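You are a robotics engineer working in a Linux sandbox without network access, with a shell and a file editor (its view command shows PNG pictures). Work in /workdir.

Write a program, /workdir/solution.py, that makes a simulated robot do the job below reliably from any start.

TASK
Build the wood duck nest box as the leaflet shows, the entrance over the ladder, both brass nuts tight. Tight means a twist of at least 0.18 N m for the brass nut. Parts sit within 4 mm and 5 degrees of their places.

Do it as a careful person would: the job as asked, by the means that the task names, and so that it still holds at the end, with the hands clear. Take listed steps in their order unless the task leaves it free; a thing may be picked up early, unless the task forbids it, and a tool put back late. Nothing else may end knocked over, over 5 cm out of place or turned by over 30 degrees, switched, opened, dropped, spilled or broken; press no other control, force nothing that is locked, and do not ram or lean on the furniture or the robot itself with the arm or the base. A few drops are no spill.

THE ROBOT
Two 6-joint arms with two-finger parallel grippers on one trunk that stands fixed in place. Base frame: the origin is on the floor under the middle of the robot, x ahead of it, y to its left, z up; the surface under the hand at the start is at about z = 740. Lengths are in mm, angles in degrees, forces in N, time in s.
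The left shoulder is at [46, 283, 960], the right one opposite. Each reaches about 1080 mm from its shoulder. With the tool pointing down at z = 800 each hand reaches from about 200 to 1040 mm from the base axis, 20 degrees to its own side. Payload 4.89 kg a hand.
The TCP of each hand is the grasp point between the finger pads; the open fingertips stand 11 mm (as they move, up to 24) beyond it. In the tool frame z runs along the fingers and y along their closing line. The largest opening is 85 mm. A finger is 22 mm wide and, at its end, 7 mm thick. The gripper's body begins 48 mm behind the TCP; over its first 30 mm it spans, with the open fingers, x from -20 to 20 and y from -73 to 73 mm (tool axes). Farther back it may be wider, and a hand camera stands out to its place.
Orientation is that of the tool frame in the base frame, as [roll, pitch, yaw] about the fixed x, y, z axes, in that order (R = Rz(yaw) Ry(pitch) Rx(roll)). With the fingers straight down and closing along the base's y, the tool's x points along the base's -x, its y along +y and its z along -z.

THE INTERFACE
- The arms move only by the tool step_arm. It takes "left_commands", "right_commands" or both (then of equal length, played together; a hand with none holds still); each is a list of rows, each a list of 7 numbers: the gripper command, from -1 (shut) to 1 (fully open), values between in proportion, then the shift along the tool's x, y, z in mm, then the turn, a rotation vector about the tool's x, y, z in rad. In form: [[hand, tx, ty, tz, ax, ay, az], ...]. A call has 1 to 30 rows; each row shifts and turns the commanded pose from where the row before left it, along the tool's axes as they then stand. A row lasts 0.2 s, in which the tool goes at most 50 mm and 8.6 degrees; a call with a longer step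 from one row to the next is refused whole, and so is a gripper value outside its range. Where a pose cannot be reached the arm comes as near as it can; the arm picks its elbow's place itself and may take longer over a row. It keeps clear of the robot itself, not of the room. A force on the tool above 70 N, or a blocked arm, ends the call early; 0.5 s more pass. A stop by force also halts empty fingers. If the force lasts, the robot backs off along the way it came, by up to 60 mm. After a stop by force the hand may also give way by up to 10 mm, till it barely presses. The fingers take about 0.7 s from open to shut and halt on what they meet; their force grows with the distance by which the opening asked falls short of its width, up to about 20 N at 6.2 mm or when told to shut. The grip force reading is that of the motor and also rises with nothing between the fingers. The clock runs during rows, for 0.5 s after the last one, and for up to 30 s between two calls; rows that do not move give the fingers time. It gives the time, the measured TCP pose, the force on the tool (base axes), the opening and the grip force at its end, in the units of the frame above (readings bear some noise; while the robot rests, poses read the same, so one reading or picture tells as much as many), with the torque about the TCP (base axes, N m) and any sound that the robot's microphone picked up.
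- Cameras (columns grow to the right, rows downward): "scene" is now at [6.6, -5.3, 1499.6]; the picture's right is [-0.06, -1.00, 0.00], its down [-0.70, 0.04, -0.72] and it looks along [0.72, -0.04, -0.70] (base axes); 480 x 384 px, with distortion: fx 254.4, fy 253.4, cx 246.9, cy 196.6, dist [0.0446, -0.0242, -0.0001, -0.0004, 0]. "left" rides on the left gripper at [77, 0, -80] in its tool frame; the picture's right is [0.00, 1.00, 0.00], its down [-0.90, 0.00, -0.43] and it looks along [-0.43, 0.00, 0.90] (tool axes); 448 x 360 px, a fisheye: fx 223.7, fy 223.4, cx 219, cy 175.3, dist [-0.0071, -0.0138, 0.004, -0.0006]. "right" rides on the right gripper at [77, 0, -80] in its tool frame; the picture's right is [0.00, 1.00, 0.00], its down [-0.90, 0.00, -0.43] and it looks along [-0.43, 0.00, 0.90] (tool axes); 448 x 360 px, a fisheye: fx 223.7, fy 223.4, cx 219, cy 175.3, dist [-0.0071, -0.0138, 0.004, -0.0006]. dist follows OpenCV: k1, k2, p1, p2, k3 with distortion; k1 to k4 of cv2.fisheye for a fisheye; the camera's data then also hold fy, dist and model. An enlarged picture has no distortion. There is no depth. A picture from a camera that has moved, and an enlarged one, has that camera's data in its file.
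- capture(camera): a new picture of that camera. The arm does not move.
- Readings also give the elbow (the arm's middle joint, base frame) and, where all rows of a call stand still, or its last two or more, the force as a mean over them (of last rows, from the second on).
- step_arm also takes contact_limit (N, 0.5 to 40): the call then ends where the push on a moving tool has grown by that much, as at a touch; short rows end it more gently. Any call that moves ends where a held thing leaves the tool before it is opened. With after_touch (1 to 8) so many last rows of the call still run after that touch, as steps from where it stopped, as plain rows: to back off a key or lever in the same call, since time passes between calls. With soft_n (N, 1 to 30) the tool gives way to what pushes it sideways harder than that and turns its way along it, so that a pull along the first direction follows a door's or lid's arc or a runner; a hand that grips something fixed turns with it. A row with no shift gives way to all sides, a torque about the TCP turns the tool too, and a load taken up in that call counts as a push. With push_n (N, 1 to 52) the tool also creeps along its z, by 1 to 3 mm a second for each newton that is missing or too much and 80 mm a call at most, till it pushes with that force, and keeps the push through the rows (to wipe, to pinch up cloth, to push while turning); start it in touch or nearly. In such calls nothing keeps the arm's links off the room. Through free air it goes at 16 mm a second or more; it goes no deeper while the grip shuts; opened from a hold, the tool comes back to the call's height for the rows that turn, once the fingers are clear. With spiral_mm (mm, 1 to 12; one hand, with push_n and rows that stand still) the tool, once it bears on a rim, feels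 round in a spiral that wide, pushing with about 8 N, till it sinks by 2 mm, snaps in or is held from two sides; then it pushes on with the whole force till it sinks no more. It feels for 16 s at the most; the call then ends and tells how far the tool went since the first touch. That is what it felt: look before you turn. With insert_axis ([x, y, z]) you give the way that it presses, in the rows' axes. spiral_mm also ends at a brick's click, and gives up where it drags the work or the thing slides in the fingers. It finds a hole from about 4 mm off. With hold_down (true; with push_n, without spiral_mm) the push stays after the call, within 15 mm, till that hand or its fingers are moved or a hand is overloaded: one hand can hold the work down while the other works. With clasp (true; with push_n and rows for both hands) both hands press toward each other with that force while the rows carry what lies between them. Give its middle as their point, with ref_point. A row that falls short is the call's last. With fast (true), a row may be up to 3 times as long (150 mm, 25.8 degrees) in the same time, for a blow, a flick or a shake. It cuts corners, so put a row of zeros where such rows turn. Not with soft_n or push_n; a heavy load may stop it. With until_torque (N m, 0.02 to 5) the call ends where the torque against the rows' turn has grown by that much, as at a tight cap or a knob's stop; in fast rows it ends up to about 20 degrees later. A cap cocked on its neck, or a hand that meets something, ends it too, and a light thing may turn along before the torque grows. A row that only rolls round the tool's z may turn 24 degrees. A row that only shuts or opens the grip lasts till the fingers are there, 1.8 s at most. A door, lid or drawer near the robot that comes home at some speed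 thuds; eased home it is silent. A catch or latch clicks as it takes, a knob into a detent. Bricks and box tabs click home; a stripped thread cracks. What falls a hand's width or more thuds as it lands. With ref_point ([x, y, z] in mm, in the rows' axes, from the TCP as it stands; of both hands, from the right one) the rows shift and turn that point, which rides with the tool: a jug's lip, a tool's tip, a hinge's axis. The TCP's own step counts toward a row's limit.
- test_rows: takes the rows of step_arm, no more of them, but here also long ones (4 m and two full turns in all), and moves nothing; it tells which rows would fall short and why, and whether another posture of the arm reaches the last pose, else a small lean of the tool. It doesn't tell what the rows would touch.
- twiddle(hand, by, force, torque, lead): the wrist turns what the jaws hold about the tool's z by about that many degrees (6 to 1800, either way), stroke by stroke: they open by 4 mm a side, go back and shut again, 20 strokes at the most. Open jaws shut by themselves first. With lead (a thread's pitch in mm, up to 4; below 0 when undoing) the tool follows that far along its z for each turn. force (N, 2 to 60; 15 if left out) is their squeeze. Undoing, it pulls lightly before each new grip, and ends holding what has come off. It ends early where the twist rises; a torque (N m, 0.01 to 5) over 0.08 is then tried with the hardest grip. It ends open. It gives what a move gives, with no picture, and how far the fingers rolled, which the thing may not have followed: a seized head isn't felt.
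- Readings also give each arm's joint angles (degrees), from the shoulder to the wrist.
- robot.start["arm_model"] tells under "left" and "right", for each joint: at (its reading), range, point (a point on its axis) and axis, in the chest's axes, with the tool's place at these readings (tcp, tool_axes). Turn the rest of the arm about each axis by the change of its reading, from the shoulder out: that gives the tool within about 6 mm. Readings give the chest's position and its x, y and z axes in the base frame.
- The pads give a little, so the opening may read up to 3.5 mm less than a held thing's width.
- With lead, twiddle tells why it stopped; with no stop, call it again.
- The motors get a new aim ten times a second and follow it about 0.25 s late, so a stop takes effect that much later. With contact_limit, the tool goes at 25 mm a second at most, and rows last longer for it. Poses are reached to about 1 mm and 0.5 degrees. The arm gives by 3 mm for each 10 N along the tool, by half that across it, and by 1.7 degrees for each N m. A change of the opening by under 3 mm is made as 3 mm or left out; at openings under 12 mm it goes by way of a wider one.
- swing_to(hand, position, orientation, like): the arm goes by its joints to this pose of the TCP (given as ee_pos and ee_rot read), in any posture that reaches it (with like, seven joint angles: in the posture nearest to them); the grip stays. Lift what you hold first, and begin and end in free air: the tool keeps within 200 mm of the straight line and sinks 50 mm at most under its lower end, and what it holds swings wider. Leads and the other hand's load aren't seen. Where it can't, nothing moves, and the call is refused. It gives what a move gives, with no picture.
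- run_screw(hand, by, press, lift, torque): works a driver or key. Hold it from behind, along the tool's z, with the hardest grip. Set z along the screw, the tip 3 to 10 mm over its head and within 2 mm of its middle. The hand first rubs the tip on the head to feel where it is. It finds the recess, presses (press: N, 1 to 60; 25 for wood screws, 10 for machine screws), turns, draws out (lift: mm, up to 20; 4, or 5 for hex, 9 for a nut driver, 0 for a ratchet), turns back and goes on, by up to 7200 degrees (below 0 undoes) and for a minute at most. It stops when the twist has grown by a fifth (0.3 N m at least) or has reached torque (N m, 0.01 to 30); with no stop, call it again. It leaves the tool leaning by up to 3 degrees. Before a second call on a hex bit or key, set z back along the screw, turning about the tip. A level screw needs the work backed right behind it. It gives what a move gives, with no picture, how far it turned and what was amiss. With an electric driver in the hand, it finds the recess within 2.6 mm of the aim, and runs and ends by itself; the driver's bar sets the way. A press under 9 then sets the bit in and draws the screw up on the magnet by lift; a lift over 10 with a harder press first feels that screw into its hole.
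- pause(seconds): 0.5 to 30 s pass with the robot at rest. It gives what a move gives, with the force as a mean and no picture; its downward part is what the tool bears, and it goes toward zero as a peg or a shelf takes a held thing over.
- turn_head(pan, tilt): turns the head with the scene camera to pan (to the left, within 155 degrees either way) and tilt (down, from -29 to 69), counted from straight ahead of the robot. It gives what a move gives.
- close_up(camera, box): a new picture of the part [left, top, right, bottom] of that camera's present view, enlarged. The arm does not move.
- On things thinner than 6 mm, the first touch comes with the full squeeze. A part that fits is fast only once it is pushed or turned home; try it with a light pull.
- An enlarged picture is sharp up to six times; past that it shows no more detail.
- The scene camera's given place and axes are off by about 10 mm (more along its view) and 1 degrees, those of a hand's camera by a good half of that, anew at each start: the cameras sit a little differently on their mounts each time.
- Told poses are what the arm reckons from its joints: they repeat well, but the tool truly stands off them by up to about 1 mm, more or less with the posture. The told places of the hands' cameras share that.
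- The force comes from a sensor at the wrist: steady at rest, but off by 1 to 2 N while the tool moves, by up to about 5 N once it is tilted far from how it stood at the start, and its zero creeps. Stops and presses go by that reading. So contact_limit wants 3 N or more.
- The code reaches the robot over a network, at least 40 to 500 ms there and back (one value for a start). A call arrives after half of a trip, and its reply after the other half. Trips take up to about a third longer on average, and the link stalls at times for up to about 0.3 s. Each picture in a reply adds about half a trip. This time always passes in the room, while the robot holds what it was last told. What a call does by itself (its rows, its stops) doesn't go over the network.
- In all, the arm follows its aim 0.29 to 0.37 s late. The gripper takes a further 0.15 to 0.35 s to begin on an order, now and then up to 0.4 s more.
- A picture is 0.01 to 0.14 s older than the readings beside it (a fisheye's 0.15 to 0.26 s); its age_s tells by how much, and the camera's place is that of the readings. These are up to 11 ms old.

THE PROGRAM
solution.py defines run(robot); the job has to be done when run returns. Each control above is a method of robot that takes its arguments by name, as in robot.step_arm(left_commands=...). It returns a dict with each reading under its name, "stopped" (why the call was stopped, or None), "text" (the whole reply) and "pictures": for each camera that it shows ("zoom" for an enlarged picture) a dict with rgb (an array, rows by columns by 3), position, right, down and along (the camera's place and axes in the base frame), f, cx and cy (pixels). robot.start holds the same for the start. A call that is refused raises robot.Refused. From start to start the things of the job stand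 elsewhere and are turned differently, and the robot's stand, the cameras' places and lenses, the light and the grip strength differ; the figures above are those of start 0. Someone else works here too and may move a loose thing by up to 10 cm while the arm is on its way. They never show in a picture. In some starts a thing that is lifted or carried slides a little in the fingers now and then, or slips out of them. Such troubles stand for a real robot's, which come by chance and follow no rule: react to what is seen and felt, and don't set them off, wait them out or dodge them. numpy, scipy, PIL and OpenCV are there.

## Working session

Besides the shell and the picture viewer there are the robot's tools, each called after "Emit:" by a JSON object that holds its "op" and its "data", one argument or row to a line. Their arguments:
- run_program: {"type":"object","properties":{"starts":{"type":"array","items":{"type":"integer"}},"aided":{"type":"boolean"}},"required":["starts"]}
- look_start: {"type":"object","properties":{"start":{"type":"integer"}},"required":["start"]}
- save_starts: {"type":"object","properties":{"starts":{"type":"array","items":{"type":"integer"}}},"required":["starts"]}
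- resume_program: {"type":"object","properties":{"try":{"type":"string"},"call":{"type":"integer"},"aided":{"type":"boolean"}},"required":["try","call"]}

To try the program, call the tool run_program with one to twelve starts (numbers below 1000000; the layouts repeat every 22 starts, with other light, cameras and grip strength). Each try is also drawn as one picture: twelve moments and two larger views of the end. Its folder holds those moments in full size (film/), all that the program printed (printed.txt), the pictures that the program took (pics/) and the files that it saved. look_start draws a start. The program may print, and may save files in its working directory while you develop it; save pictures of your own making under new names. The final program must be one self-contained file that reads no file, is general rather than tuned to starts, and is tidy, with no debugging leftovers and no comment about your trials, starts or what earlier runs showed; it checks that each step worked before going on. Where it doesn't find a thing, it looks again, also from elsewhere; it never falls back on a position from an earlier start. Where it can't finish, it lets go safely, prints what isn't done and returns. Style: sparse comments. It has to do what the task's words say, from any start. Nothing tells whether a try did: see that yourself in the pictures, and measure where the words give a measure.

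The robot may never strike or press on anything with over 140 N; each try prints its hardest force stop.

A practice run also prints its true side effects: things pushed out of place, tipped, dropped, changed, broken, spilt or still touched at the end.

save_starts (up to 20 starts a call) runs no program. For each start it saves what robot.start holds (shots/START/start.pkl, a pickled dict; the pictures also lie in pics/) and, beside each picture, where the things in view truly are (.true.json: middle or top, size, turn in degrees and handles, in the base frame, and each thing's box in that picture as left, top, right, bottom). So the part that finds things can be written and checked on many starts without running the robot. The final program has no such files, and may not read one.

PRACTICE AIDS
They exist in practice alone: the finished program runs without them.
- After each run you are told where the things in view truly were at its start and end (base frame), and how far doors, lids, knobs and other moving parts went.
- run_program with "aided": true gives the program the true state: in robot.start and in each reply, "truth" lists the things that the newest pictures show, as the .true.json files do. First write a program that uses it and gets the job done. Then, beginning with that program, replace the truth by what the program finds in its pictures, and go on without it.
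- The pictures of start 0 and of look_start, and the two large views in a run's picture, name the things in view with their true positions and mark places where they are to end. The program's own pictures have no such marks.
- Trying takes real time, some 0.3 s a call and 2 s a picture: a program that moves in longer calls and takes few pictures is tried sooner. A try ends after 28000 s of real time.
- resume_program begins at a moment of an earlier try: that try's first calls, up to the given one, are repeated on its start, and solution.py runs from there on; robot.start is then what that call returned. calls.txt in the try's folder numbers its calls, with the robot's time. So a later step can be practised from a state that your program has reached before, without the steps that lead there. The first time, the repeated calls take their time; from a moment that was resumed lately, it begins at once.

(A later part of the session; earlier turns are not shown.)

```bash
cd /workdir; cat src/a_geometry.py src/b_shapes.py src/c_vision.py
```

```text
"""Builds the wood duck nest box: ladder, twelve walls, two top boards, roof, batten and nuts."""
import collections
import contextlib
import functools
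import itertools
import math

import cv2
import numpy as np
from scipy.optimize import least_squares
from scipy.sparse.csgraph import dijkstra
from scipy.spatial import cKDTree
from scipy.spatial.transform import Rotation

cv2.setNumThreads(1)

HANDS = ("left", "right")
SIDE = {"left": 1, "right": -1}
TABLE = 740.0
UP = np.array([0.0, 0.0, 1.0])


class Failed(Exception):
    """A step did not work."""


# ---------------------------------------------------------------- frames

def frame(R=None, p=(0, 0, 0)):
    M = np.eye(4)
    if R is not None:
        M[:3, :3] = R
    M[:3, 3] = p
    return M


def shift(x=0.0, y=0.0, z=0.0):
    return frame(None, (x, y, z))


def rot(axis, degrees):
    return frame(Rotation.from_euler(axis, degrees, degrees=True).as_matrix())


def flat(x, y, z, yaw):
    return shift(x, y, z) @ rot("z", yaw)


def levelled(M, z):
    return flat(*M[:2, 3], z, yaw_of(M))


def inv(M):
    return frame(M[:3, :3].T, -M[:3, :3].T @ M[:3, 3])


def apply(M, P):
    return np.asarray(P, float) @ M[:3, :3].T + M[:3, 3]


def unit(v):
    v = np.asarray(v, float)
    return v / np.maximum(np.linalg.norm(v, axis=-1, keepdims=True), 1e-9)


def twist(v):
    return frame(Rotation.from_rotvec(np.radians(v[3:])).as_matrix(), v[:3])


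def twists(v):
    M = np.tile(np.eye(4), (len(v), 1, 1))
    M[:, :3, :3], M[:, :3, 3] = Rotation.from_rotvec(np.radians(v[:, 3:])).as_matrix(), v[:, :3]
    return M


def untwist(M):
    return np.r_[M[:3, 3], np.degrees(Rotation.from_matrix(M[:3, :3]).as_rotvec())]


def apart(A, B):
    v = untwist(inv(A) @ B)
    return float(np.linalg.norm(v[:3])), float(np.linalg.norm(v[3:]))


def yaw_of(M):
    return math.degrees(math.atan2(M[1, 0], M[0, 0]))


def wrap(angle, period=360.0):
    return (angle + period / 2) % period - period / 2


DOWN = frame(np.diag([-1.0, 1.0, -1.0]))
CAMERA = shift(77, 0, -80) @ rot("y", -25.48) @ rot("z", 90)



# ---------------------------------------------------------------- shapes of the kit and the gripper

LENGTH, THICK, HEIGHT = 250.0, 15.0, 110.0
WALL, NOTCH, CHAMFER = 97.5, 9.0, 3.0
PLATE, SOCKET = 19.0, 75.0
DOWEL, STUD = 68.0, 37.0
PITCH, RACK_BASE, RACK_SIDE = 44.0, 9.0, 335.0
RIDGE = PLATE + 3.5 * HEIGHT
FOOT = shift(0, SOCKET, PLATE)
ON_END = frame(np.array([[0.0, 1, 0], [0, 0, 1], [1, 0, 0]])) @ shift(100, 0, -9)


class Shape:
    """Edges to look for in pictures, and boxes (poses, half sizes) that hide things and can be run into."""

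    def __init__(self, edges=(), poses=(), halves=()):
        self.edges = np.array(edges, float).reshape(-1, 2, 3)
        self.poses = np.array(poses, float).reshape(-1, 4, 4)
        self.halves = np.array(halves, float).reshape(-1, 3)

    def __add__(self, other):
        return Shape(np.r_[self.edges, other.edges], np.r_[self.poses, other.poses], np.r_[self.halves, other.halves])

    def at(self, M):
        return Shape(apply(M, self.edges), M @ self.poses, self.halves)


def together(shapes):
    return sum(shapes, Shape())


def loop(points):
    return Shape([(points[i - 1], points[i]) for i in range(len(points))])


def rectangle(x, y, z):
    return loop([(-x, -y, z), (x, -y, z), (x, y, z), (-x, y, z)])


def ellipse(rx, ry, z, n):
    t = np.arange(n) * 2 * np.pi / n
    grow = 2 / (1 + math.cos(np.pi / n))
    return loop(np.c_[grow * rx * np.cos(t), grow * ry * np.sin(t), np.full(n, z)])


def cuboid(low, high):
    return Shape((), shift(*np.add(low, high) / 2), np.subtract(high, low) / 2)


def solid(x, y, z0, z1):
    return cuboid((-x, -y, z0), (x, y, z1))


def block(x, y, z0, z1):
    posts = [((a, b, z0), (a, b, z1)) for a in (-x, x) for b in (-y, y)]
    return rectangle(x, y, z0) + rectangle(x, y, z1) + Shape(posts) + solid(x, y, z0, z1)


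def cylinder(r, z0, z1):
    return together(solid(0.97 * r, 0.26 * r, z0, z1).at(rot("z", a)) for a in range(0, 180, 30))


def pair(shape, x):
    return shape.at(shift(-x)) + shape.at(shift(x))


def board(height, below, above):
    end, t, deep = LENGTH / 2, THICK / 2, HEIGHT / 4
    a, b = WALL - NOTCH, WALL + NOTCH

    def rim(z, inward, notched):
        if not notched:
            return [(end, z)]
        c, d = z + inward * CHAMFER, z + inward * deep
        return [(a - CHAMFER, z), (a, c), (a, d), (b, d), (b, c), (b + CHAMFER, z), (end, z)]

    half = rim(0, 1, below) + rim(height, -1, above)[::-1]
    outline = half + [(-x, z) for x, z in half[::-1]]
    faces = together(loop([(x, y, z) for x, z in outline]) for y in (-t, t))
    across = Shape([((x, -t, z), (x, t, z)) for x, z in outline if abs(x) in (a, b, end)])
    return (faces + across + solid(a, t, 0, height) + solid(end, t, deep * below, height - deep * above)
            + pair(solid((end - b) / 2, t, 0, height), (end + b) / 2))


def peg(r, top, z0, z1):
    return ellipse(top, top, z1, 8) + solid(r, r, z0, z1 - 1.5)


def fingertip(gap):
    """How far the fingertips stand beyond the TCP."""
    return math.sqrt(57.5 ** 2 - (gap / 2 - 5.7) ** 2) - 33


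def fingers_shape(gap):
    g, tip = gap / 2, fingertip(gap)
    finger = (cuboid((-11.5, g, tip - 40), (11.5, g + 8, tip)) + cuboid((-14, g, tip - 50), (14, g + 14, tip - 10))
              + cuboid((-15, g, tip - 64), (15, g + 31, tip - 35)) + cuboid((-20, g, tip - 70), (20, g + 12, tip - 40))
              + cuboid((-15, g, -65), (15, min(g + 42, 74), tip - 56)))
    return finger + finger.at(rot("z", 180)) + solid(20, max(g + 31, 62), -85, -48)


HAND_BODY = (solid(21, 44, -95, -48) + solid(38, 38, -140, -88) + cuboid((-58, -18, -108), (-30, 18, -66))
             + cuboid((58, -17, -106), (96, 17, -70)) + cuboid((36, -7, -120), (62, 7, -95)))
RACK = solid(76, 153, 0, RACK_BASE) + pair(solid(9.5, 153, 0, 29.5), 55)

# half: the outline's half sides; level: the height it shows at; period: the turn that leaves it alike (0: any);
# middle: the height of its middle if it is alike upside down
Kind = collections.namedtuple("Kind", "name shape colour half level period middle", defaults=[None])
BOARD = Kind("wall board", board(HEIGHT, True, True), "cedar", (125, 7.5), 20, 180, HEIGHT / 2)
ENTRANCE = BOARD._replace(name="entrance board", shape=BOARD.shape + together(
    ellipse(50, 38.5, y, 28).at(shift(z=55) @ rot("x", 90)) for y in (-7.5, 7.5)))
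TOP_BOARD = BOARD._replace(name="top board", middle=None, shape=(
    board(HEIGHT / 2, True, False) + pair(peg(4, 2.5, 55, 73), DOWEL) + peg(3, 2, 55, 55 + STUD)))
FLOOR = Kind("floor", block(125, 125, 0, PLATE)
             + pair(board(HEIGHT / 2, False, True).at(flat(0, 0, PLATE, 90)), WALL)
             + (block(31.8, 11.8, PLATE, 44) + rectangle(25.6, 5.6, 44)).at(shift(y=SOCKET)),
             "cedar", (125, 125), 25, 360)
LADDER = Kind("ladder", block(100, 25, 4, 14)
              + together(block(4, 25, z, z + 4).at(shift(23.1 * k - 52.2)) for k in range(7) for z in (0, 14)),
              "pale", (100, 25), 12, 360, 9)
STANDING = LADDER.shape.at(ON_END)
ROOF = Kind("roof half", block(140, 64, 0, 12) + block(64.5, 10, 12, 31) + pair(ellipse(4.6, 4.6, 12, 10), WALL),
            "green", (140, 64), 8, 180)
BATTEN = Kind("batten", block(140, 22.1, 0, 12) + together(pair(ellipse(3.6, 3.6, z, 10), WALL) for z in (0, 12)),
              "pale", (140, 22), 9, 180, 6)
NUT = Kind("nut", together(ellipse(14, 14, z, 16) + ellipse(3.2, 3.2, z, 8) for z in (0, 15)) + cylinder(14, 0, 15),
           "brass", (14, 14), 10, 0, 7.5)


def slot(side, k):
    """Where the k-th board from the middle of the table stands in its rack."""
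    return shift(0, side * (k - 3) * PITCH, RACK_BASE)


def full_rack(side):
    return RACK + together((BOARD if k < 6 else TOP_BOARD).shape.at(slot(side, k)) for k in range(7))


def either_side_up(kind):
    return [np.eye(4)] + ([shift(z=2 * kind.middle) @ rot("x", 180)] if kind.middle else [])


def on_either_face(kind):
    """How a board lies on the table."""
    middle = np.ptp(kind.shape.edges[..., 2]) / 2
    return [shift(z=THICK / 2) @ rot("x", turn) @ shift(z=-middle) for turn in (90, -90)]


class Body:
    def __init__(self, name, shape, pose, kind=None):
        self.name, self.shape, self.pose, self.kind = name, shape, pose, kind

    @classmethod
    def of(cls, kind, pose):
        return cls(kind.name, kind.shape, pose, kind)

    def at(self, pose):
        return Body(self.name, self.shape, pose, self.kind)

    @property
    def level(self):
        return self.pose[2, 2] > 1 - 1e-8

    def face_up(self):
        self.pose = max((self.pose @ flip for flip in either_side_up(self.kind)), key=lambda M: M[2, 2])

# ---------------------------------------------------------------- pictures and model fitting

FRAME = np.array([p for p in itertools.product(np.linspace(-1, 1, 5), repeat=3) if np.isin(p, (-1, 1)).sum() > 1])


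def first_hit(origins, rays, bodies, slack=0.7):
    """At which multiple of its length each ray first meets one of the bodies."""
    out = np.full(len(rays), np.inf)
    for body in bodies:
        for pose, half in zip(body.pose @ body.shape.poses, body.shape.halves - slack):
            start, ray = (origins - pose[:3, 3]) @ pose[:3, :3], rays @ pose[:3, :3]
            ray = 1 / np.where(np.abs(ray) < 1e-6, 1e-6, ray)
            a, b = (-half - start) * ray, (half - start) * ray
            enter, leave = np.minimum(a, b).max(1), np.maximum(a, b).min(1)
            out = np.where((enter < leave) & (leave > 0), np.minimum(enter, out), out)
    return out


def pick(image, uv, mode=cv2.INTER_LINEAR):
    """The image's values at a table of pixels; 0 outside it."""
    uv = uv.astype(np.float32)
    return cv2.remap(image, uv[..., 0], uv[..., 1], mode)


class Camera:
    """pose is the error of the camera's mount, grey the table's colour as it sees it."""

    def __init__(self, name):
        self.name, self.pose, self.grey = name, np.eye(4), None
        self.spread = [10, 10, 12, 1, 1, 1] if name == "scene" else [4, 4, 5, 0.5, 0.5, 0.5]


class View:
    def __init__(self, picture, camera, gap=85.0):
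        self.camera, self.rgb = camera, picture["rgb"]
        self.model = picture.get("model", "pinhole")
        self.dist = picture.get("dist")
        self.focal = np.array([picture["f"], picture.get("fy", picture["f"])])
        self.centre = np.array([picture["cx"], picture["cy"]])
        axes = np.array([picture["right"], picture["down"], picture["along"]]).T
        self.told = frame(Rotation.from_matrix(axes).as_matrix(), picture["position"])
        self.tool = self.told @ inv(CAMERA)
        self.own = [] if camera.name == "scene" else [Body("gripper", fingers_shape(gap), self.tool)]

    @property
    def pose(self):
        return self.told @ self.camera.pose

    def pixels(self, P):
        k = self.dist
        if self.model == "fisheye":
            r = np.maximum(np.hypot(P[..., 0], P[..., 1]), 1e-6)
            t = np.arctan2(r, P[..., 2])
            u = t * t
            scale = t * (1 + u * (k[0] + u * (k[1] + u * (k[2] + u * k[3])))) / r
            return self.centre + self.focal * P[..., :2] * np.where(t < 1.4, scale, 1e3)[..., None]
        xy = P[..., :2] / np.maximum(P[..., 2:], 1e-3)
        if self.model == "radial":
            u = np.minimum((xy ** 2).sum(-1, keepdims=True), 2.0)
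            x, y = xy[..., :1], xy[..., 1:]
            xy = xy * (1 + u * (k[0] + u * (k[1] + u * k[4]))) + np.concatenate(
                [2 * k[2] * x * y + k[3] * (u + 2 * x * x), k[2] * (u + 2 * y * y) + 2 * k[3] * x * y], -1)
        return self.centre + self.focal * xy

    def project(self, P):
        return self.pixels(apply(inv(self.pose), P))

    def inside(self, uv, margin=3):
        h, w = self.rgb.shape[:2]
        ok = (uv >= margin).all(-1) & (uv[..., 0] < w - margin) & (uv[..., 1] < h - margin)
        if self.model == "fisheye":
            ok &= np.linalg.norm(uv - self.centre, axis=-1) < 216 - margin
        return ok

    def hidden(self, P, bodies):
        """Which points have one of the bodies between them and the camera."""
        return first_hit(self.pose[:3, 3], P - self.pose[:3, 3], list(bodies) + self.own) < 1

    def covered(self, uv, bodies):
        """Which pixels lie on or right beside one of the bodies."""
        mask = np.zeros(self.rgb.shape[:2], np.uint8)
        for body in list(bodies) + self.own:
            for pose, half in zip(inv(self.pose) @ body.pose @ body.shape.poses, body.shape.halves):
                P = apply(pose, FRAME * half)
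                P = P[P[:, 2] > np.maximum(5, 0.22 * np.hypot(P[:, 0], P[:, 1]))]
                if len(P) > 2:
                    cv2.fillConvexPoly(mask, cv2.convexHull(np.round(self.pixels(P)).astype(np.int32)), 1)
        return pick(cv2.dilate(mask, np.ones((3, 3))), uv, cv2.INTER_NEAREST) > 0

    def tones(self):
        return cv2.GaussianBlur(np.log(self.rgb.astype(np.float32) + 25), (0, 0), 0.7)

    def slopes(self):
        """For each pixel the tensor (xx, xy, yy) of its colour's slope, of size 1 at a clear edge."""
        gx, gy = (cv2.Sobel(self.tones, cv2.CV_32F, k, 1 - k, scale=0.25) for k in (1, 0))
        tensor = np.stack([(gx * gx).sum(2), (gx * gy).sum(2), (gy * gy).sum(2)], -1)
        size = np.sqrt(tensor[..., 0] + tensor[..., 2]) + 1e-6
        return tensor * (np.clip((size - 0.04) / 0.25, 0, 1) / size ** 2)[..., None]

    def sample(self, uv):
        uv = uv.astype(np.float32)
        return cv2.remap(self.tones, uv[..., 0], uv[..., 1], cv2.INTER_LINEAR, borderMode=cv2.BORDER_REPLICATE)


def edge_points(view, body, others, spacing=6.0):
    """Points on the body's edges that the view should show, with the edges' directions (body axes)."""
    edges = body.shape.edges
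    size = np.linalg.norm(edges[:, 1] - edges[:, 0], axis=1)
    fine = np.maximum(1, np.round(size / 1.2)).astype(int)
    which = np.repeat(np.arange(len(edges)), fine)
    part = (np.arange(len(which)) - np.repeat(np.cumsum(fine) - fine, fine) + 0.5) / fine[which]
    step = (edges[:, 1] - edges[:, 0])[which]
    P = edges[which, 0] + part[:, None] * step
    uv = view.project(apply(body.pose, P))
    run = np.linalg.norm(view.project(apply(body.pose, P + step / fine[which, None])) - uv, axis=1)
    run = np.where(view.inside(uv, 5), np.minimum(run, spacing), 0)
    clear = (np.minimum(part, 1 - part) * size[which] > 1.2) | (size[which] < 6.5)
    keep = (np.diff(np.floor(np.cumsum(run) / spacing), prepend=0) > 0) & clear
    P, step = P[keep], step[keep]
    seen = ~view.hidden(apply(body.pose, P), [body] + [b for b in others if b is not body])
    return P[seen], unit(step[seen])


def edge_geometry(view, pose, P, D):
    """Pixels, image normals and the gradient of the offset along the normal (camera axes)."""
    M = inv(view.pose) @ pose
    Q = apply(M, P)
    uv = view.pixels(Q)
    J = np.stack([(view.pixels(Q + 0.1 * e) - uv) * 10 for e in np.eye(3)], -1)
    along = unit(np.einsum("nij,nj->ni", J, D @ M[:3, :3].T))
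    normal = np.c_[-along[:, 1], along[:, 0]]
    return M, Q, uv, normal, np.einsum("ni,nij->nj", normal, J)


def edge_search(view, uv, normal, reach):
    """Offset (pixels) and strength of the likeliest colour step along each normal."""
    n = int(min(reach.max(), 45)) + 2
    s = np.arange(-n, n + 1.0)
    line = uv[:, None] + s[:, None] * normal[:, None]
    along = np.c_[normal[:, 1], -normal[:, 0]][:, None]
    tones = sum(view.sample(line + k * along) for k in (-2, 0, 2)) / 3
    slope = np.linalg.norm(tones[:, 2:] - tones[:, :-2], axis=2)
    left, mid, right = slope[:, :-2], slope[:, 1:-1], slope[:, 2:]
    s = s[2:-2]
    worth = np.sqrt(np.minimum(mid, 0.5)) * np.exp(-(s / reach[:, None]) ** 2)
    worth *= (mid >= left) & (mid > right) & (np.abs(s) <= reach[:, None])
    rows, best = np.arange(len(uv)), worth.argmax(1)
    left, mid, right = left[rows, best], mid[rows, best], right[rows, best]
    offset = s[best] + np.clip(0.5 * (right - left) / np.maximum(2 * mid - left - right, 1e-6), -0.5, 0.5)
    return offset, np.where(worth[rows, best] > 0, mid, 0)


def fit(views, loose, others=(), reach=6.0):
    """Moves bodies (and camera mounts) till their edges lie on those in the views.

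    loose maps each body or camera to its six prior spreads (mm, degrees; own axes).
    Returns for each body the share of its edge points that were found, and their number.
    """
    keys, first = list(loose), [k.pose for k in loose]
    spread = np.maximum(np.concatenate(list(loose.values())), 1e-4)
    bodies = [k for k in keys if isinstance(k, Body)]
    everything = bodies + [b for b in others if b not in bodies]
    moved = np.zeros(len(spread))
    reaches = [reach * 0.6 ** k for k in range(9) if reach * 0.6 ** k > 1.2] + [1.0, 1.0]
    for turn, span in enumerate(reaches):
        if turn in (0, len(reaches) - 2):
            points = [(v, b, *edge_points(v, b, everything)) for v in views for b in bodies]
            points = [p for p in points if len(p[2])]
        matches = []
        for view, body, P, D in points:
            _, _, uv, normal, slope = edge_geometry(view, body.pose, P, D)
            window = np.maximum(span * np.linalg.norm(slope, axis=1), 2.5)
            offset, strength = edge_search(view, uv, normal, window)
            matches.append((uv + offset[:, None] * normal, np.clip((strength - 0.03) / 0.12, 0, 1), window))
        for softness in (0.5, 0.35, 0.25):
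            H, b = np.diag(spread ** -2.0), -moved / spread ** 2
            found = {body: [0, 0] for body in bodies}
            for (view, body, P, D), (target, trust, window) in zip(points, matches):
                M, Q, uv, normal, slope = edge_geometry(view, body.pose, P, D)
                error = ((target - uv) * normal).sum(1)
                weight = trust / (1 + (error / (softness * window)) ** 2) ** 2 / (0.6 * window) ** 2
                own = slope @ M[:3, :3]
                J = np.zeros((len(P), len(spread)))
                k = 6 * keys.index(body)
                J[:, k:k + 6] = np.c_[own, np.radians(np.cross(P, own))]
                if view.camera in loose:
                    k = 6 * keys.index(view.camera)
                    J[:, k:k + 6] = -np.c_[slope, np.radians(np.cross(Q, slope))]
                H += J.T @ (J * weight[:, None])
                b += J.T @ (weight * error)
                close = np.abs(error) < np.maximum(1.2, 0.6 * np.linalg.norm(slope, axis=1))
                found[body][0] += int((close & (trust > 0.25)).sum())
                found[body][1] += len(P)
            moved += np.linalg.solve(H, b)
            for k, key in enumerate(keys):
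                key.pose = first[k] @ twist(moved[6 * k:6 * k + 6])
    return {body: (hits / max(count, 1), count) for body, (hits, count) in found.items()}


def steps(extent, step):
    n = int(extent / step + 0.5)
    return np.arange(-n, n + 1) * step


def across(normals):
    """Weights for a slope tensor that reward a slope along the normal and punish one across it."""
    x, y = normals[..., 0], normals[..., 1]
    return np.stack([1.3 * x * x - 0.3, 2.6 * x * y, 1.3 * y * y - 0.3], -1)


def sweep(view, body, others=(), **ranges):
    """Moves the body to the best of a grid of poses (x, y, z, roll, pitch, yaw; own axes)."""
    P, D = edge_points(view, body, others)
    if len(P) < 8:
        return 0.0
    P, D = P[::len(P) // 300 + 1], D[::len(P) // 300 + 1]
    x, y, z, roll, pitch, yaw = (ranges.get(k, [0.0]) for k in ("x", "y", "z", "roll", "pitch", "yaw"))
    moves = np.array(list(itertools.product(x, y, z)), float)
    grain = max([np.diff(v)[0] for v in (x, y, z) if len(v) > 1], default=1.0)
    slope = edge_geometry(view, body.pose, P, D)[4]
    blur = max(0.8, 0.45 * grain * np.median(np.linalg.norm(slope, axis=1)))
    tensor = cv2.GaussianBlur(view.slopes, (0, 0), blur)
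    best, start = -1.0, body.pose
    for turn in itertools.product(roll, pitch, yaw):
        turned = twist(np.r_[0, 0, 0, turn])
        form = across(edge_geometry(view, start @ turned, P, D)[3])
        for chunk in np.array_split(moves, len(moves) // 400 + 1):
            uv = view.project(apply(start, apply(turned, P) + chunk[:, None]))
            score = (pick(tensor, uv) * form).sum(2).mean(1)
            if score.max() > best:
                best, body.pose = score.max(), start @ shift(*chunk[score.argmax()]) @ turned
    return float(best)


def calibrate(views, body, spread, extent=24):
    """Finds the body in each view of one camera, and from the differences the camera's mount."""
    camera, start, seen = views[0].camera, body.pose, []
    for view in views:
        body.pose = start
        sweep(view, body, x=steps(extent, 3), y=steps(extent, 3), z=steps(7, 7))
        sweep(view, body, x=steps(3, 1.5), y=steps(3, 1.5), z=steps(6, 3), yaw=steps(1.6, 0.8))
        if fit([view], {body: [5, 5, 5, 1, 1, 1]}, reach=3.5)[body][0] > 0.65:
            seen.append((view, inv(view.pose) @ body.pose))
    body.pose = start
    if len(seen) < 2:
        raise Failed(f"the {camera.name} camera does not show the {body.name} clearly")
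    prior = np.maximum(np.r_[spread, camera.spread], 1e-3)

    def misfit(v):
        errors = [untwist(inv(start @ twist(v[:6])) @ view.told @ twist(v[6:]) @ local) for view, local in seen]
        return np.r_[(np.array(errors) / [1, 1, 1, 0.4, 0.4, 0.2]).ravel(), v / prior]

    v = least_squares(misfit, np.zeros(12), x_scale=prior).x
    body.pose, camera.pose = start @ twist(v[:6]), twist(v[6:])
    fit([view for view, _ in seen], {body: spread, camera: camera.spread}, reach=2.5)
```

```bash
cd /workdir; cat src/d_finding.py src/d_seek.py src/e_arms.py
```

```text
# ---------------------------------------------------------------- finding things by their colour

# Ranges of red over green, green over blue and brightness (logarithms), counted from the table's.
COLOURS = {
    "table": ((-0.06, 0.07), (-0.06, 0.09), (-1.2, 0.18)),
    "paper": ((-0.12, 0.02), (-0.14, 0.05), (0.15, 2.0)),
    "cedar": ((0.21, 0.8), (0.2, 1.3), (-2.0, 0.45)),
    "green": ((-0.45, -0.07), (0.1, 0.7), (-2.0, 0.2)),
    "pale": ((-0.08, 0.2), (0.07, 0.42), (-0.05, 2.0)),
    "brass": ((-0.08, 0.28), (0.38, 1.8), (-0.6, 0.7)),
}
CELL, LEAFLET = 3.0, 440.0


def hues(view, uv):
    t = view.sample(uv)
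    return np.stack([t[..., 0] - t[..., 1], t[..., 1] - t[..., 2], t[..., 1]], -1)


def coloured(view, uv, colour):
    low, high = np.array(COLOURS[colour]).T
    c = hues(view, uv) - view.camera.grey
    return ((c > low) & (c < high)).all(-1)


def grid(area, z, cell=CELL):
    x, y = np.meshgrid(np.arange(area[0], area[1], cell), np.arange(area[2], area[3], cell))
    return np.stack([x, y, np.full_like(x, z)], -1)


def learn_grey(views, area):
    """The commonest dull colour on the table is the table's."""
    seen = []
    for view in views:
        uv = view.project(grid(area, TABLE, 8.0))
        seen.append(hues(view, uv)[view.inside(uv)])
    c = np.concatenate(seen)
    c = c[(np.abs(c[:, :2] - 0.09) < 0.2).all(1) & (c[:, 2] > 4.3)]
    tries = c[::len(c) // 60 + 1]
    grey = max(tries, key=lambda g: (np.abs(c - g) < (0.03, 0.03, 0.15)).all(1).sum())
    views[0].camera.grey = np.median(c[(np.abs(c - grey) < (0.05, 0.05, 0.3)).all(1)], axis=0)


def chart(views, P, colour, others):
    """For a grid of points: 1 where the colour shows, -1 where another does, 0 where nothing is seen."""
    total, count = np.zeros(P.shape[:2]), np.zeros(P.shape[:2])
    for view in views:
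        uv = view.project(P)
        seen = view.inside(uv) & ~view.covered(uv, others)
        total += seen * np.where(coloured(view, uv, colour), 1, -1)
        count += seen
    return (total / np.maximum(count, 1)).astype(np.float32)


def blobs(views, area, kind, others, count=3):
    """The likeliest poses on the table for a flat thing of that kind, with their scores."""
    a, b = kind.half
    margin = math.hypot(a, b) + 15
    P = grid(np.add(area, (-margin, margin, -margin, margin)), TABLE + kind.level)
    image = chart(views, P, kind.colour, others)
    x, y = np.meshgrid(*[steps(margin, CELL)] * 2)
    yaws = [0.0] if kind.period == 0 else np.arange(0, 90 if a == b else 180, 5.0)
    scores = []
    for yaw in yaws:
        c, s = math.cos(math.radians(yaw)), math.sin(math.radians(yaw))
        out = np.maximum(np.abs(c * x + s * y) - a, np.abs(c * y - s * x) - b) if kind.period else np.hypot(x, y) - a
        core, ring = out < -1, (out > 3) & (out < 14)
        scores.append(cv2.filter2D(image, -1, (core / core.sum() - ring / ring.sum()).astype(np.float32) / 2))
    score, which = np.max(scores, 0), np.argmax(scores, 0)
    score[(P[..., 0] < area[0]) | (P[..., 0] > area[1]) | (P[..., 1] < area[2]) | (P[..., 1] > area[3])] = 0
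    found = []
    while len(found) < count and score.max() > 0.2:
        at = np.unravel_index(score.argmax(), score.shape)
        found.append((flat(*P[at][:2], TABLE, yaws[which[at]]), float(score[at])))
        score[np.linalg.norm(P - P[at], axis=-1) < 1.6 * b] = 0
    return found


LYING = [8, 8, 0, 0, 0, 4]


def settle(views, body, others, extent, turn):
    """Fits a body that lies flat near its present pose; gives the share of its edges found and their number."""
    view = max(views, key=lambda v: len(edge_points(v, body, others)[0]))
    if extent > 3:
        sweep(view, body, others, x=steps(extent, 2), y=steps(extent, 2), yaw=steps(turn, 1.5))
    return fit(views, {body: np.multiply(LYING, [1, 1, 1, 1, 1, turn > 0])}, others, reach=3.5)[body]


def borne_out(views, body, others):
    """Whether a fair part of the body is seen to hide the table, and it cuts into nothing else."""
    a, b = body.kind.half
    P = apply(body.pose, grid((-0.7 * a, 0.71 * a, -0.7 * b, 0.71 * b), body.kind.level, 0.2 * b))
    bare = chart(views, P, "table", others)
    solids = Boxes.join([Boxes.of(other.shape, other.pose) for other in others])
    return ((bare < 0).mean() > max(0.25, 2 * (bare > 0).mean())
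            and Boxes.of(body.shape, body.pose[None]).distance(solids)[0] > -3)


def guesses(kind):
    """The turns that leave the outline alike but not the thing."""
    return range(0, kind.period or 1, 90 if kind.half[0] == kind.half[1] else 180)


def find(views, area, kind, others):
    """The body of that kind that is best borne out by colour and edges, or None."""
    best, merit = None, 0.0
    candidates = blobs(views, area, kind, others)
    for pose, score in candidates:
        if score < 0.7 * candidates[0][1]:
            break
        for turn in guesses(kind):
            body = Body.of(kind, pose @ rot("z", turn))
            share, count = settle(views, body, others, kind.half[1] / 8 + 5, 4.5 * (kind.period > 0))
            if share > 0.55 and count > 12 and share + score > merit and borne_out(views, body, others):
                best, merit = body, share + score
    return best


def longest_run(values):
    """Start and end of the stretch with the greatest sum."""
    total = np.r_[0, np.cumsum(values)]
    end = int((total - np.minimum.accumulate(total)).argmax())
    return int(total[:end + 1].argmin()), end - 1


def find_table(views, area, others):
    """The table top's bounds: near, far, right, left."""
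    P = grid(area, TABLE)
    image = chart(views, P, "table", others)
    right, left = longest_run(image[:, image.shape[1] // 3:2 * image.shape[1] // 3].sum(1))
    near, far = longest_run(image[right:left + 1].sum(0))
    return P[0, near, 0], P[0, far, 0], P[right, 0, 1], P[left, 0, 1]


def find_leaflet(views, area, others):
    """A block behind the leaflet's lower edge, or None."""
    P = grid(area, TABLE)
    paper = (chart(views, P, "paper", others) > 0).astype(np.uint8)
    paper = cv2.morphologyEx(cv2.morphologyEx(paper, cv2.MORPH_CLOSE, np.ones((5, 5))), cv2.MORPH_OPEN, np.ones((5, 5)))
    outlines = cv2.findContours(paper, cv2.RETR_EXTERNAL, cv2.CHAIN_APPROX_SIMPLE)[0]
    outline = max(outlines, key=cv2.contourArea, default=None)
    if outline is None or cv2.contourArea(outline) * CELL ** 2 < 5000:
        return None
    hull = cv2.approxPolyDP(cv2.convexHull(outline), 2.5, True)[:, 0]
    corners = P[hull[:, 1], hull[:, 0]]
    a, b = max(zip(corners, np.roll(corners, 1, axis=0)), key=lambda e: e[1][1] - e[0][1])
    pose = flat(*a, math.degrees(math.atan2(a[0] - b[0], b[1] - a[1])))
    Q = apply(inv(pose), P[outline[:, 0, 1], outline[:, 0, 0]])
    ends = Q[Q[:, 0] < 50, 1]
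    unseen = max(6, LEAFLET - np.ptp(ends))
    return Body("leaflet", cuboid((-6, ends.min() - unseen, 0), (200, ends.max() + unseen, 330)), pose)


# ---------------------------------------------------------------- finding a part in any attitude

class Seeker:
    """Scores many poses of a body at once against the colour and the edges that nothing else accounts for."""

    def __init__(self, views, body, others, table):
        self.views, self.body, self.others, self.random = views, body, others, np.random.default_rng(0)
        corners = body.shape.edges.reshape(-1, 3)
        self.centre, self.size = (corners.max(0) + corners.min(0)) / 2, np.ptp(corners, axis=0) / 2
        self.solids = Boxes.join([Boxes.of(b.shape, b.pose) for b in others + [table] if b.name != "rack"])
        self.sample_shape()
        self.maps = [self.evidence(view, table) for view in views]

    def sample_shape(self, count=120):
        """Points on the faces and edges, and the area or length that each shows toward all sides."""
        shape, random = self.body.shape, self.random
        areas = 8 * shape.halves.prod(1, keepdims=True) / shape.halves
        box, axis = np.divmod(random.choice(areas.size, count, p=areas.ravel() / areas.sum()), 3)
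        normals = np.eye(3)[axis] * (-1.0) ** np.arange(count)[:, None]
        P = np.where(normals == 0, random.uniform(-1, 1, (count, 3)), normals) * shape.halves[box]
        self.faces = (shape.poses[box, :3, :3] @ P[..., None])[..., 0] + shape.poses[box, :3, 3]
        normals = (shape.poses[box, :3, :3] @ normals[..., None])[..., 0]
        runs = shape.edges[:, 1] - shape.edges[:, 0]
        total = np.r_[0, np.cumsum(np.linalg.norm(runs, axis=1))]
        at = np.interp((np.arange(count) + 0.5) / count * total[-1], total, np.arange(len(total)))
        self.edges = shape.edges[at.astype(int), 0] + (at % 1)[:, None] * runs[at.astype(int)]
        self.along = unit(runs[at.astype(int)])
        k = np.arange(200) + 0.5
        z = 1 - k / 100
        self.sides = np.c_[np.sqrt(1 - z * z) * np.cos(2.4 * k), np.sqrt(1 - z * z) * np.sin(2.4 * k), z]
        P = np.tile(np.r_[self.faces, self.edges], (len(k), 1))
        free = first_hit(P, np.repeat(self.sides, 2 * count, axis=0), [self.body.at(np.eye(4))]) == np.inf
        free = free.reshape(len(k), 2, count)
        area, length = np.maximum(self.sides @ normals.T, 0) * free[:, 0], free[:, 1] * 1.0
        self.area, self.length = area / area.sum(1).mean(), length / length.sum(1).mean()

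    def evidence(self, view, table):
        """Images of the depth of the known things, of the gain for covering a pixel and of the stray edges."""
        h, w = view.rgb.shape[:2]
        uv = np.stack(np.meshgrid(np.arange(w), np.arange(h)), -1)
        coarse = uv[1::3, 1::3].reshape(-1, 2)
        rays = np.c_[(coarse - view.centre) / view.focal, np.ones(len(coarse))] @ view.pose[:3, :3].T

        def depth(bodies):
            hits = np.minimum(first_hit(view.pose[:3, 3], rays, bodies, 0), 9999).reshape(uv[1::3, 1::3].shape[:2])
            return cv2.resize(hits.astype(np.float32), (w, h), interpolation=cv2.INTER_NEAREST)

        alike = [b for b in self.others if b.kind and (b.kind.colour == self.body.kind.colour or b.kind is FLOOR)]
        new = ~view.covered(uv, alike) & (depth([table]) < 9999)
        gain = np.where(coloured(view, uv, self.body.kind.colour), new * 1.0, -1.0).astype(np.float32)
        stray = np.ones((h, w), np.uint8)
        for other in self.others:
            if len(other.shape.edges):
                for point in view.project(apply(other.pose, edge_points(view, other, self.others, 2.0)[0])):
                    cv2.circle(stray, np.round(point).astype(int).tolist(), 2, 0, -1)
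        return depth(self.others + view.own), gain, view.slopes * stray[..., None]

    def blur(self, pixels):
        self.blurred = [(cv2.dilate(depth, np.ones((3, 3))), cv2.GaussianBlur(gain, (0, 0), pixels),
                         cv2.GaussianBlur(slopes, (0, 0), pixels) * pixels ** 0.5) for depth, gain, slopes in self.maps]

    def shown(self, view, depth, Q):
        uv = view.pixels(Q)
        return uv, pick(depth, uv, cv2.INTER_NEAREST) > Q[..., 2] - 4

    def score(self, poses, edges=1.5):
        total = np.zeros(len(poses))
        for view, (depth, gain, slopes) in zip(self.views, self.blurred):
            for k in range(0, len(poses), 1000):
                M = inv(view.pose) @ poses[k:k + 1000]
                turn, place = M[:, :3, :3].transpose(0, 2, 1), M[:, None, :3, 3]
                side = (-(turn @ (self.centre @ turn + place[:, 0])[..., None])[..., 0] @ self.sides.T).argmax(1)
                uv, shown = self.shown(view, depth, self.faces @ turn + place)
                total[k:k + 1000] += (pick(gain, uv) * shown * self.area[side]).sum(1)
                if edges:
                    Q = self.edges @ turn + place
                    uv, shown = self.shown(view, depth, Q)
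                    run = unit(view.pixels(Q + self.along @ turn) - uv)
                    found = (pick(slopes, uv) * across(run[..., ::-1] * (1, -1))).sum(2)
                    total[k:k + 1000] += edges * ((found - 0.12) * shown * self.length[side]).sum(1)
        return total / len(self.views)

    def sunk(self, poses):
        """How deep the body would stick in the other things."""
        return np.maximum(-Boxes.of(self.body.shape, poses).distance(self.solids), 0)

    def scatter(self, spot, count=24000):
        """Poses all round the spot, most where the views show the colour."""
        P = spot * (1, 1, 0) + self.random.uniform((-260, -260, TABLE), (260, 260, TABLE + 460), (400, 1000, 3))
        odds = np.exp(-(P[..., 2] - TABLE) / 150)
        for view, (depth, gain, _) in zip(self.views, self.blurred):
            uv, shown = self.shown(view, depth, apply(inv(view.pose), P))
            odds *= np.where(shown, np.exp(2 * pick(gain, uv)), 0.3)
        poses = np.tile(np.eye(4), (count, 1, 1))
        poses[:, :3, :3] = Rotation.from_quat(self.random.normal(size=(count, 4))).as_matrix()
        poses[:, :3, 3] = self.random.choice(P.reshape(-1, 3), count, p=odds.ravel() / odds.sum())
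        return poses @ shift(*-self.centre)

    def climb(self, poses, step, tries):
        """Replaces each pose by the best of some near it."""
        arms = np.sqrt((self.size ** 2).sum() - self.size ** 2)
        spread = np.r_[1, 1, 1, np.degrees(1.3 / arms)] * step * min(1, self.size.max() / 40)
        moves = self.random.normal(size=(tries, 6)) * spread * self.random.uniform(0.15, 1, (tries, 1))
        moves[0] = 0
        near = poses[:, None] @ (shift(*self.centre) @ twists(moves) @ shift(*-self.centre))
        scores = self.score(near.reshape(-1, 4, 4)).reshape(len(poses), tries)
        return near[np.arange(len(poses)), scores.argmax(1)], scores.max(1)

    def distinct(self, poses, scores, count):
        """The best poses, leaving out those that fill much the same space as a better one."""
        poses = poses[np.argsort(-scores)]
        R = poses[:, :3, :3]
        marks = np.c_[R @ self.centre + poses[:, :3, 3], (R * self.size @ R.transpose(0, 2, 1)).reshape(-1, 9)]
        twins = cKDTree(marks).query_pairs(self.size.max() / 12, output_type="ndarray")
        return np.delete(poses, twins[:, 1], axis=0)[:count]

    def candidates(self, spot):
        self.blur(6)
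        poses = self.scatter(spot)
        poses = self.distinct(poses, self.score(poses, 0), 240)
        for step, pixels, keep in ((24, 6, 120), (16, 4, 60), (10, 3, 30), (6, 2, 12), (3, 1.2, 4)):
            self.blur(pixels)
            for _ in range(3):
                poses, scores = self.climb(poses, step, 4000 // len(poses))
            poses = self.distinct(poses, scores - np.maximum(self.sunk(poses) - step / 2, 0) / 50, keep)
        return list(poses)


ADRIFT = [5, 5, 5, 3, 3, 3]


def seek(views, body, others, area, spot):
    """Moves the body to the pose near the spot, in any attitude, that the views bear out; tells if there is one."""
    near, far, right, left = area
    table = Body("table", cuboid((near, right, -60), (far, left, 0)), shift(z=TABLE))
    seeker, lying = Seeker(views, body, others, table), find(views, area, body.kind, others)
    best, merit = None, 0.1
    for pose in [body.pose] + ([lying.pose] if lying else []) + seeker.candidates(spot):
        trial = body.at(pose)
        share, count = fit(views, {trial: ADRIFT}, others, reach=6)[trial]
        trial.face_up()
        if trial.pose[2, 2] > 0.998 and abs(trial.pose[2, 3] - TABLE) < 4:
            trial.pose = levelled(trial.pose, TABLE)
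            share, count = fit(views, {trial: LYING}, others, reach=3)[trial]
        score = seeker.score(trial.pose[None])[0]
        if DEBUG: print('    ', (apply(trial.pose, seeker.centre)).round(), trial.pose[:3, 2].round(2), f'share {share:.2f}/{count} score {score:.2f} sunk {seeker.sunk(trial.pose[None])[0]:.1f}')
        if share > 0.58 and count > 20 and score > merit and seeker.sunk(trial.pose[None])[0] < 11:
            best, merit = trial.pose, score
    if best is not None:
        body.pose = best
    return best is not None


# ---------------------------------------------------------------- the arms' reach and bulk

UPPER, FORE, INSET, WRIST, TOOL = 425.0, 392.0, 134.0, 100.0, 242.0
FAR = 40.0


def dot(a, b):
    return (a * b).sum(-1)


class Boxes:
    """Oriented boxes: centres (..., 3), axes (..., 3, 3) and half sizes (..., 3)."""

    def __init__(self, centre, axes, half):
        self.centre, self.axes, self.half = centre, axes, np.broadcast_to(half, centre.shape)

    @classmethod
    def of(cls, shape, poses):
        M = poses[..., None, :, :] @ shape.poses
        return cls(M[..., :3, 3], M[..., :3, :3], shape.halves)

    @classmethod
    def join(cls, parts):
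        return cls(np.concatenate([p.centre for p in parts], -2), np.concatenate([p.axes for p in parts], -3),
                   np.concatenate([p.half for p in parts], -2))

    def within(self, poses):
        """The same boxes in the axes of the poses, one pose for each set."""
        back = poses[:, None, :3, :3].transpose(0, 1, 3, 2)
        return Boxes((back @ (self.centre - poses[:, None, :3, 3])[..., None])[..., 0], back @ self.axes, self.half)

    def extent(self):
        return (np.abs(self.axes) @ self.half[..., None])[..., 0]

    def distance(self, fixed):
        """For each set of these boxes, a lower bound of its distance from the fixed ones (FAR at most)."""
        out, own, other = np.full(len(self.centre), FAR), self.extent(), fixed.extent()
        low, high = (self.centre - own).min(0), (self.centre + own).max(0)
        a, b = np.nonzero(((low[:, None] < fixed.centre + other + FAR)
                           & (high[:, None] > fixed.centre - other - FAR)).all(-1))
        n, pair = np.nonzero((np.abs(self.centre[:, a] - fixed.centre[b]) < own[:, a] + other[b] + FAR).all(-1))
        a, b = a[pair], b[pair]
        A, ha, hb = self.axes[n, a].transpose(0, 2, 1), self.half[n, a], fixed.half[b]
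        R, t = A @ fixed.axes[b], (A @ (fixed.centre[b] - self.centre[n, a])[..., None])[..., 0]
        size, p, q = np.abs(R), [1, 2, 0], [2, 0, 1]
        faces = np.c_[np.abs(t) - ha - dot(size, hb[:, None]),
                      np.abs((R * t[..., None]).sum(1)) - hb - (size * ha[..., None]).sum(1)]
        edges = (np.abs(t[:, q, None] * R[:, p] - t[:, p, None] * R[:, q])
                 - ha[:, p, None] * size[:, q] - ha[:, q, None] * size[:, p]
                 - hb[:, None, p] * size[:, :, q] - hb[:, None, q] * size[:, :, p])
        edges = np.where(size < 0.999, edges / np.sqrt(np.maximum(1 - R * R, 1e-4)), -1e3)
        np.minimum.at(out, n, np.maximum(faces.max(1, initial=-1e3), edges.max((1, 2), initial=-1e3)))
        return out


class Arm:
    """Closed-form kinematics; the right arm is the mirror image of the left."""

    def __init__(self, hand, start):
        model = start["arm_model"][hand]
        self.mirror = np.array([1.0, SIDE[hand], 1.0])
        self.base = np.add(start["chest position"], model["point"][0])
        self.limits = np.delete(np.array(model["range"]), 2, axis=0)

    def joints(self, M):
        """Joint angles for tool poses, and the room left to the nearest limit (below 0: out of reach)."""
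        x, z = M[..., :3, 0] * self.mirror, M[..., :3, 2] * self.mirror
        W = (M[..., :3, 3] - self.base) * self.mirror - TOOL * z
        a = np.arctan2(W[..., 1], W[..., 0]) + np.arcsin(INSET / np.maximum(np.hypot(W[..., 0], W[..., 1]), INSET))
        u = np.stack([np.cos(a), np.sin(a), 0 * a], -1)
        n = np.cross(UP, u)
        e = unit(np.cross(z, n))
        P = W - WRIST * e
        span = np.hypot(dot(P, u), P[..., 2])
        bend = np.arccos(np.clip((span ** 2 - UPPER ** 2 - FORE ** 2) / (2 * UPPER * FORE), -1, 1))
        lift = np.arctan2(dot(P, u), P[..., 2]) - np.arctan2(FORE * np.sin(bend), UPPER + FORE * np.cos(bend))
        q = np.degrees(np.stack([-a, lift, bend, lift + bend - np.arctan2(dot(e, u), e[..., 2]),
                                 np.arccos(np.clip(-dot(z, n), -1, 1)),
                                 np.arctan2(dot(np.cross(e, x), z), -dot(e, x))], -1))
        q[..., 3] = wrap(q[..., 3] - 13.5) + 103.5
        room = np.minimum(q - self.limits[:, 0], self.limits[:, 1] - q).min(-1)
        return q, np.min([room, UPPER + FORE - span, 70 - np.abs(q[..., 4] - 90), span - 250], axis=0)

    def chain(self, q):
        q = np.radians(q)[..., None]
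        u = np.concatenate([np.cos(q[..., 0, :]), -np.sin(q[..., 0, :]), 0 * q[..., 0, :]], -1)
        n, slope = np.cross(UP, u), np.cumsum(q[..., 1:4, :] * [[1], [1], [-1]], axis=-2) + [[0], [0], [np.pi / 2]]
        upper, fore, e = (np.sin(slope[..., k, :]) * u + np.cos(slope[..., k, :]) * UP for k in range(3))
        z = np.sin(q[..., 4, :]) * np.cross(n, e) - np.cos(q[..., 4, :]) * n
        x = np.sin(q[..., 5, :]) * np.cross(z, e) - np.cos(q[..., 5, :]) * e
        return [v * self.mirror for v in (n, upper, fore, e, z, x)]

    def tool(self, q):
        n, upper, fore, e, z, x = self.chain(q)
        M = np.zeros(q.shape[:-1] + (4, 4))
        tcp = self.base + UPPER * upper + FORE * fore - INSET * n + WRIST * e + TOOL * z
        M[..., :3, :], M[..., 3, 3] = np.stack([x, np.cross(z, x), z, tcp], -1), 1
        return M

    def links(self, q):
        n, upper, fore, e, z, _ = self.chain(q)
        elbow = self.base + UPPER * upper
        end = elbow + FORE * fore
        bars = [(self.base - 138 * n, upper, n, -60, UPPER + 60, 62), (elbow, fore, n, -60, FORE, 50),
                (end, -n, fore, -60, INSET + 45, 44), (end - INSET * n, e, n, -62, WRIST + 45, 44),
                (end - INSET * n + WRIST * e, z, e, -62, 105, 42)]
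        return Boxes(np.stack([p + d * (a + b) / 2 for p, d, _, a, b, _ in bars], -2),
                     np.stack([np.stack([d, s, np.cross(d, s)], -1) for _, d, s, *_ in bars], -3),
                     np.array([((b - a) / 2, r, r) for *_, a, b, r in bars]))


def shortest(graph, first, last):
    length, before = dijkstra(graph, indices=first, return_predecessors=True)
    if not np.isfinite(length[last]):
        return None
    nodes = [last]
    while nodes[0] != first:
        nodes.insert(0, before[nodes[0]])
    return nodes


def between(A, B, count):
    """Poses on the straight way from A to B, both included."""
    part = np.linspace(0, 1, count + 1)[:, None] if np.isscalar(count) else np.asarray(count)[:, None]
    return A @ twists(untwist(inv(A) @ B) * part)


def strides(poses):
    """Shift (mm) and turn (rotation vector, rad) from each pose to the next, in the tool's axes."""
    back = poses[:-1, :3, :3].transpose(0, 2, 1)
    return np.c_[(back @ np.diff(poses[:, :3, 3], axis=0)[..., None])[..., 0],
                 Rotation.from_matrix(back @ poses[1:, :3, :3]).as_rotvec()]


def paced(poses, step=45.0, turn=8.0):
    """Picks one pose for each row from a fine path, easing in and out."""
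    v = strides(poses)
    effort = np.r_[0, np.cumsum(np.maximum(np.linalg.norm(v[:, :3], axis=1) / step,
                                           np.degrees(np.linalg.norm(v[:, 3:], axis=1)) / turn) + 1e-9)]
    count = math.ceil(effort[-1] + 0.9)
    speed = np.minimum(np.minimum(np.arange(count), np.arange(count)[::-1]) + 0.55, 1)
    at = np.interp(np.cumsum(speed) / speed.sum() * effort[-1], effort, np.arange(len(poses)))
    index = np.minimum(at.astype(int), len(poses) - 2)
    return np.array([between(poses[i], poses[i + 1], [t - i])[0] for i, t in zip(index, at)])
```

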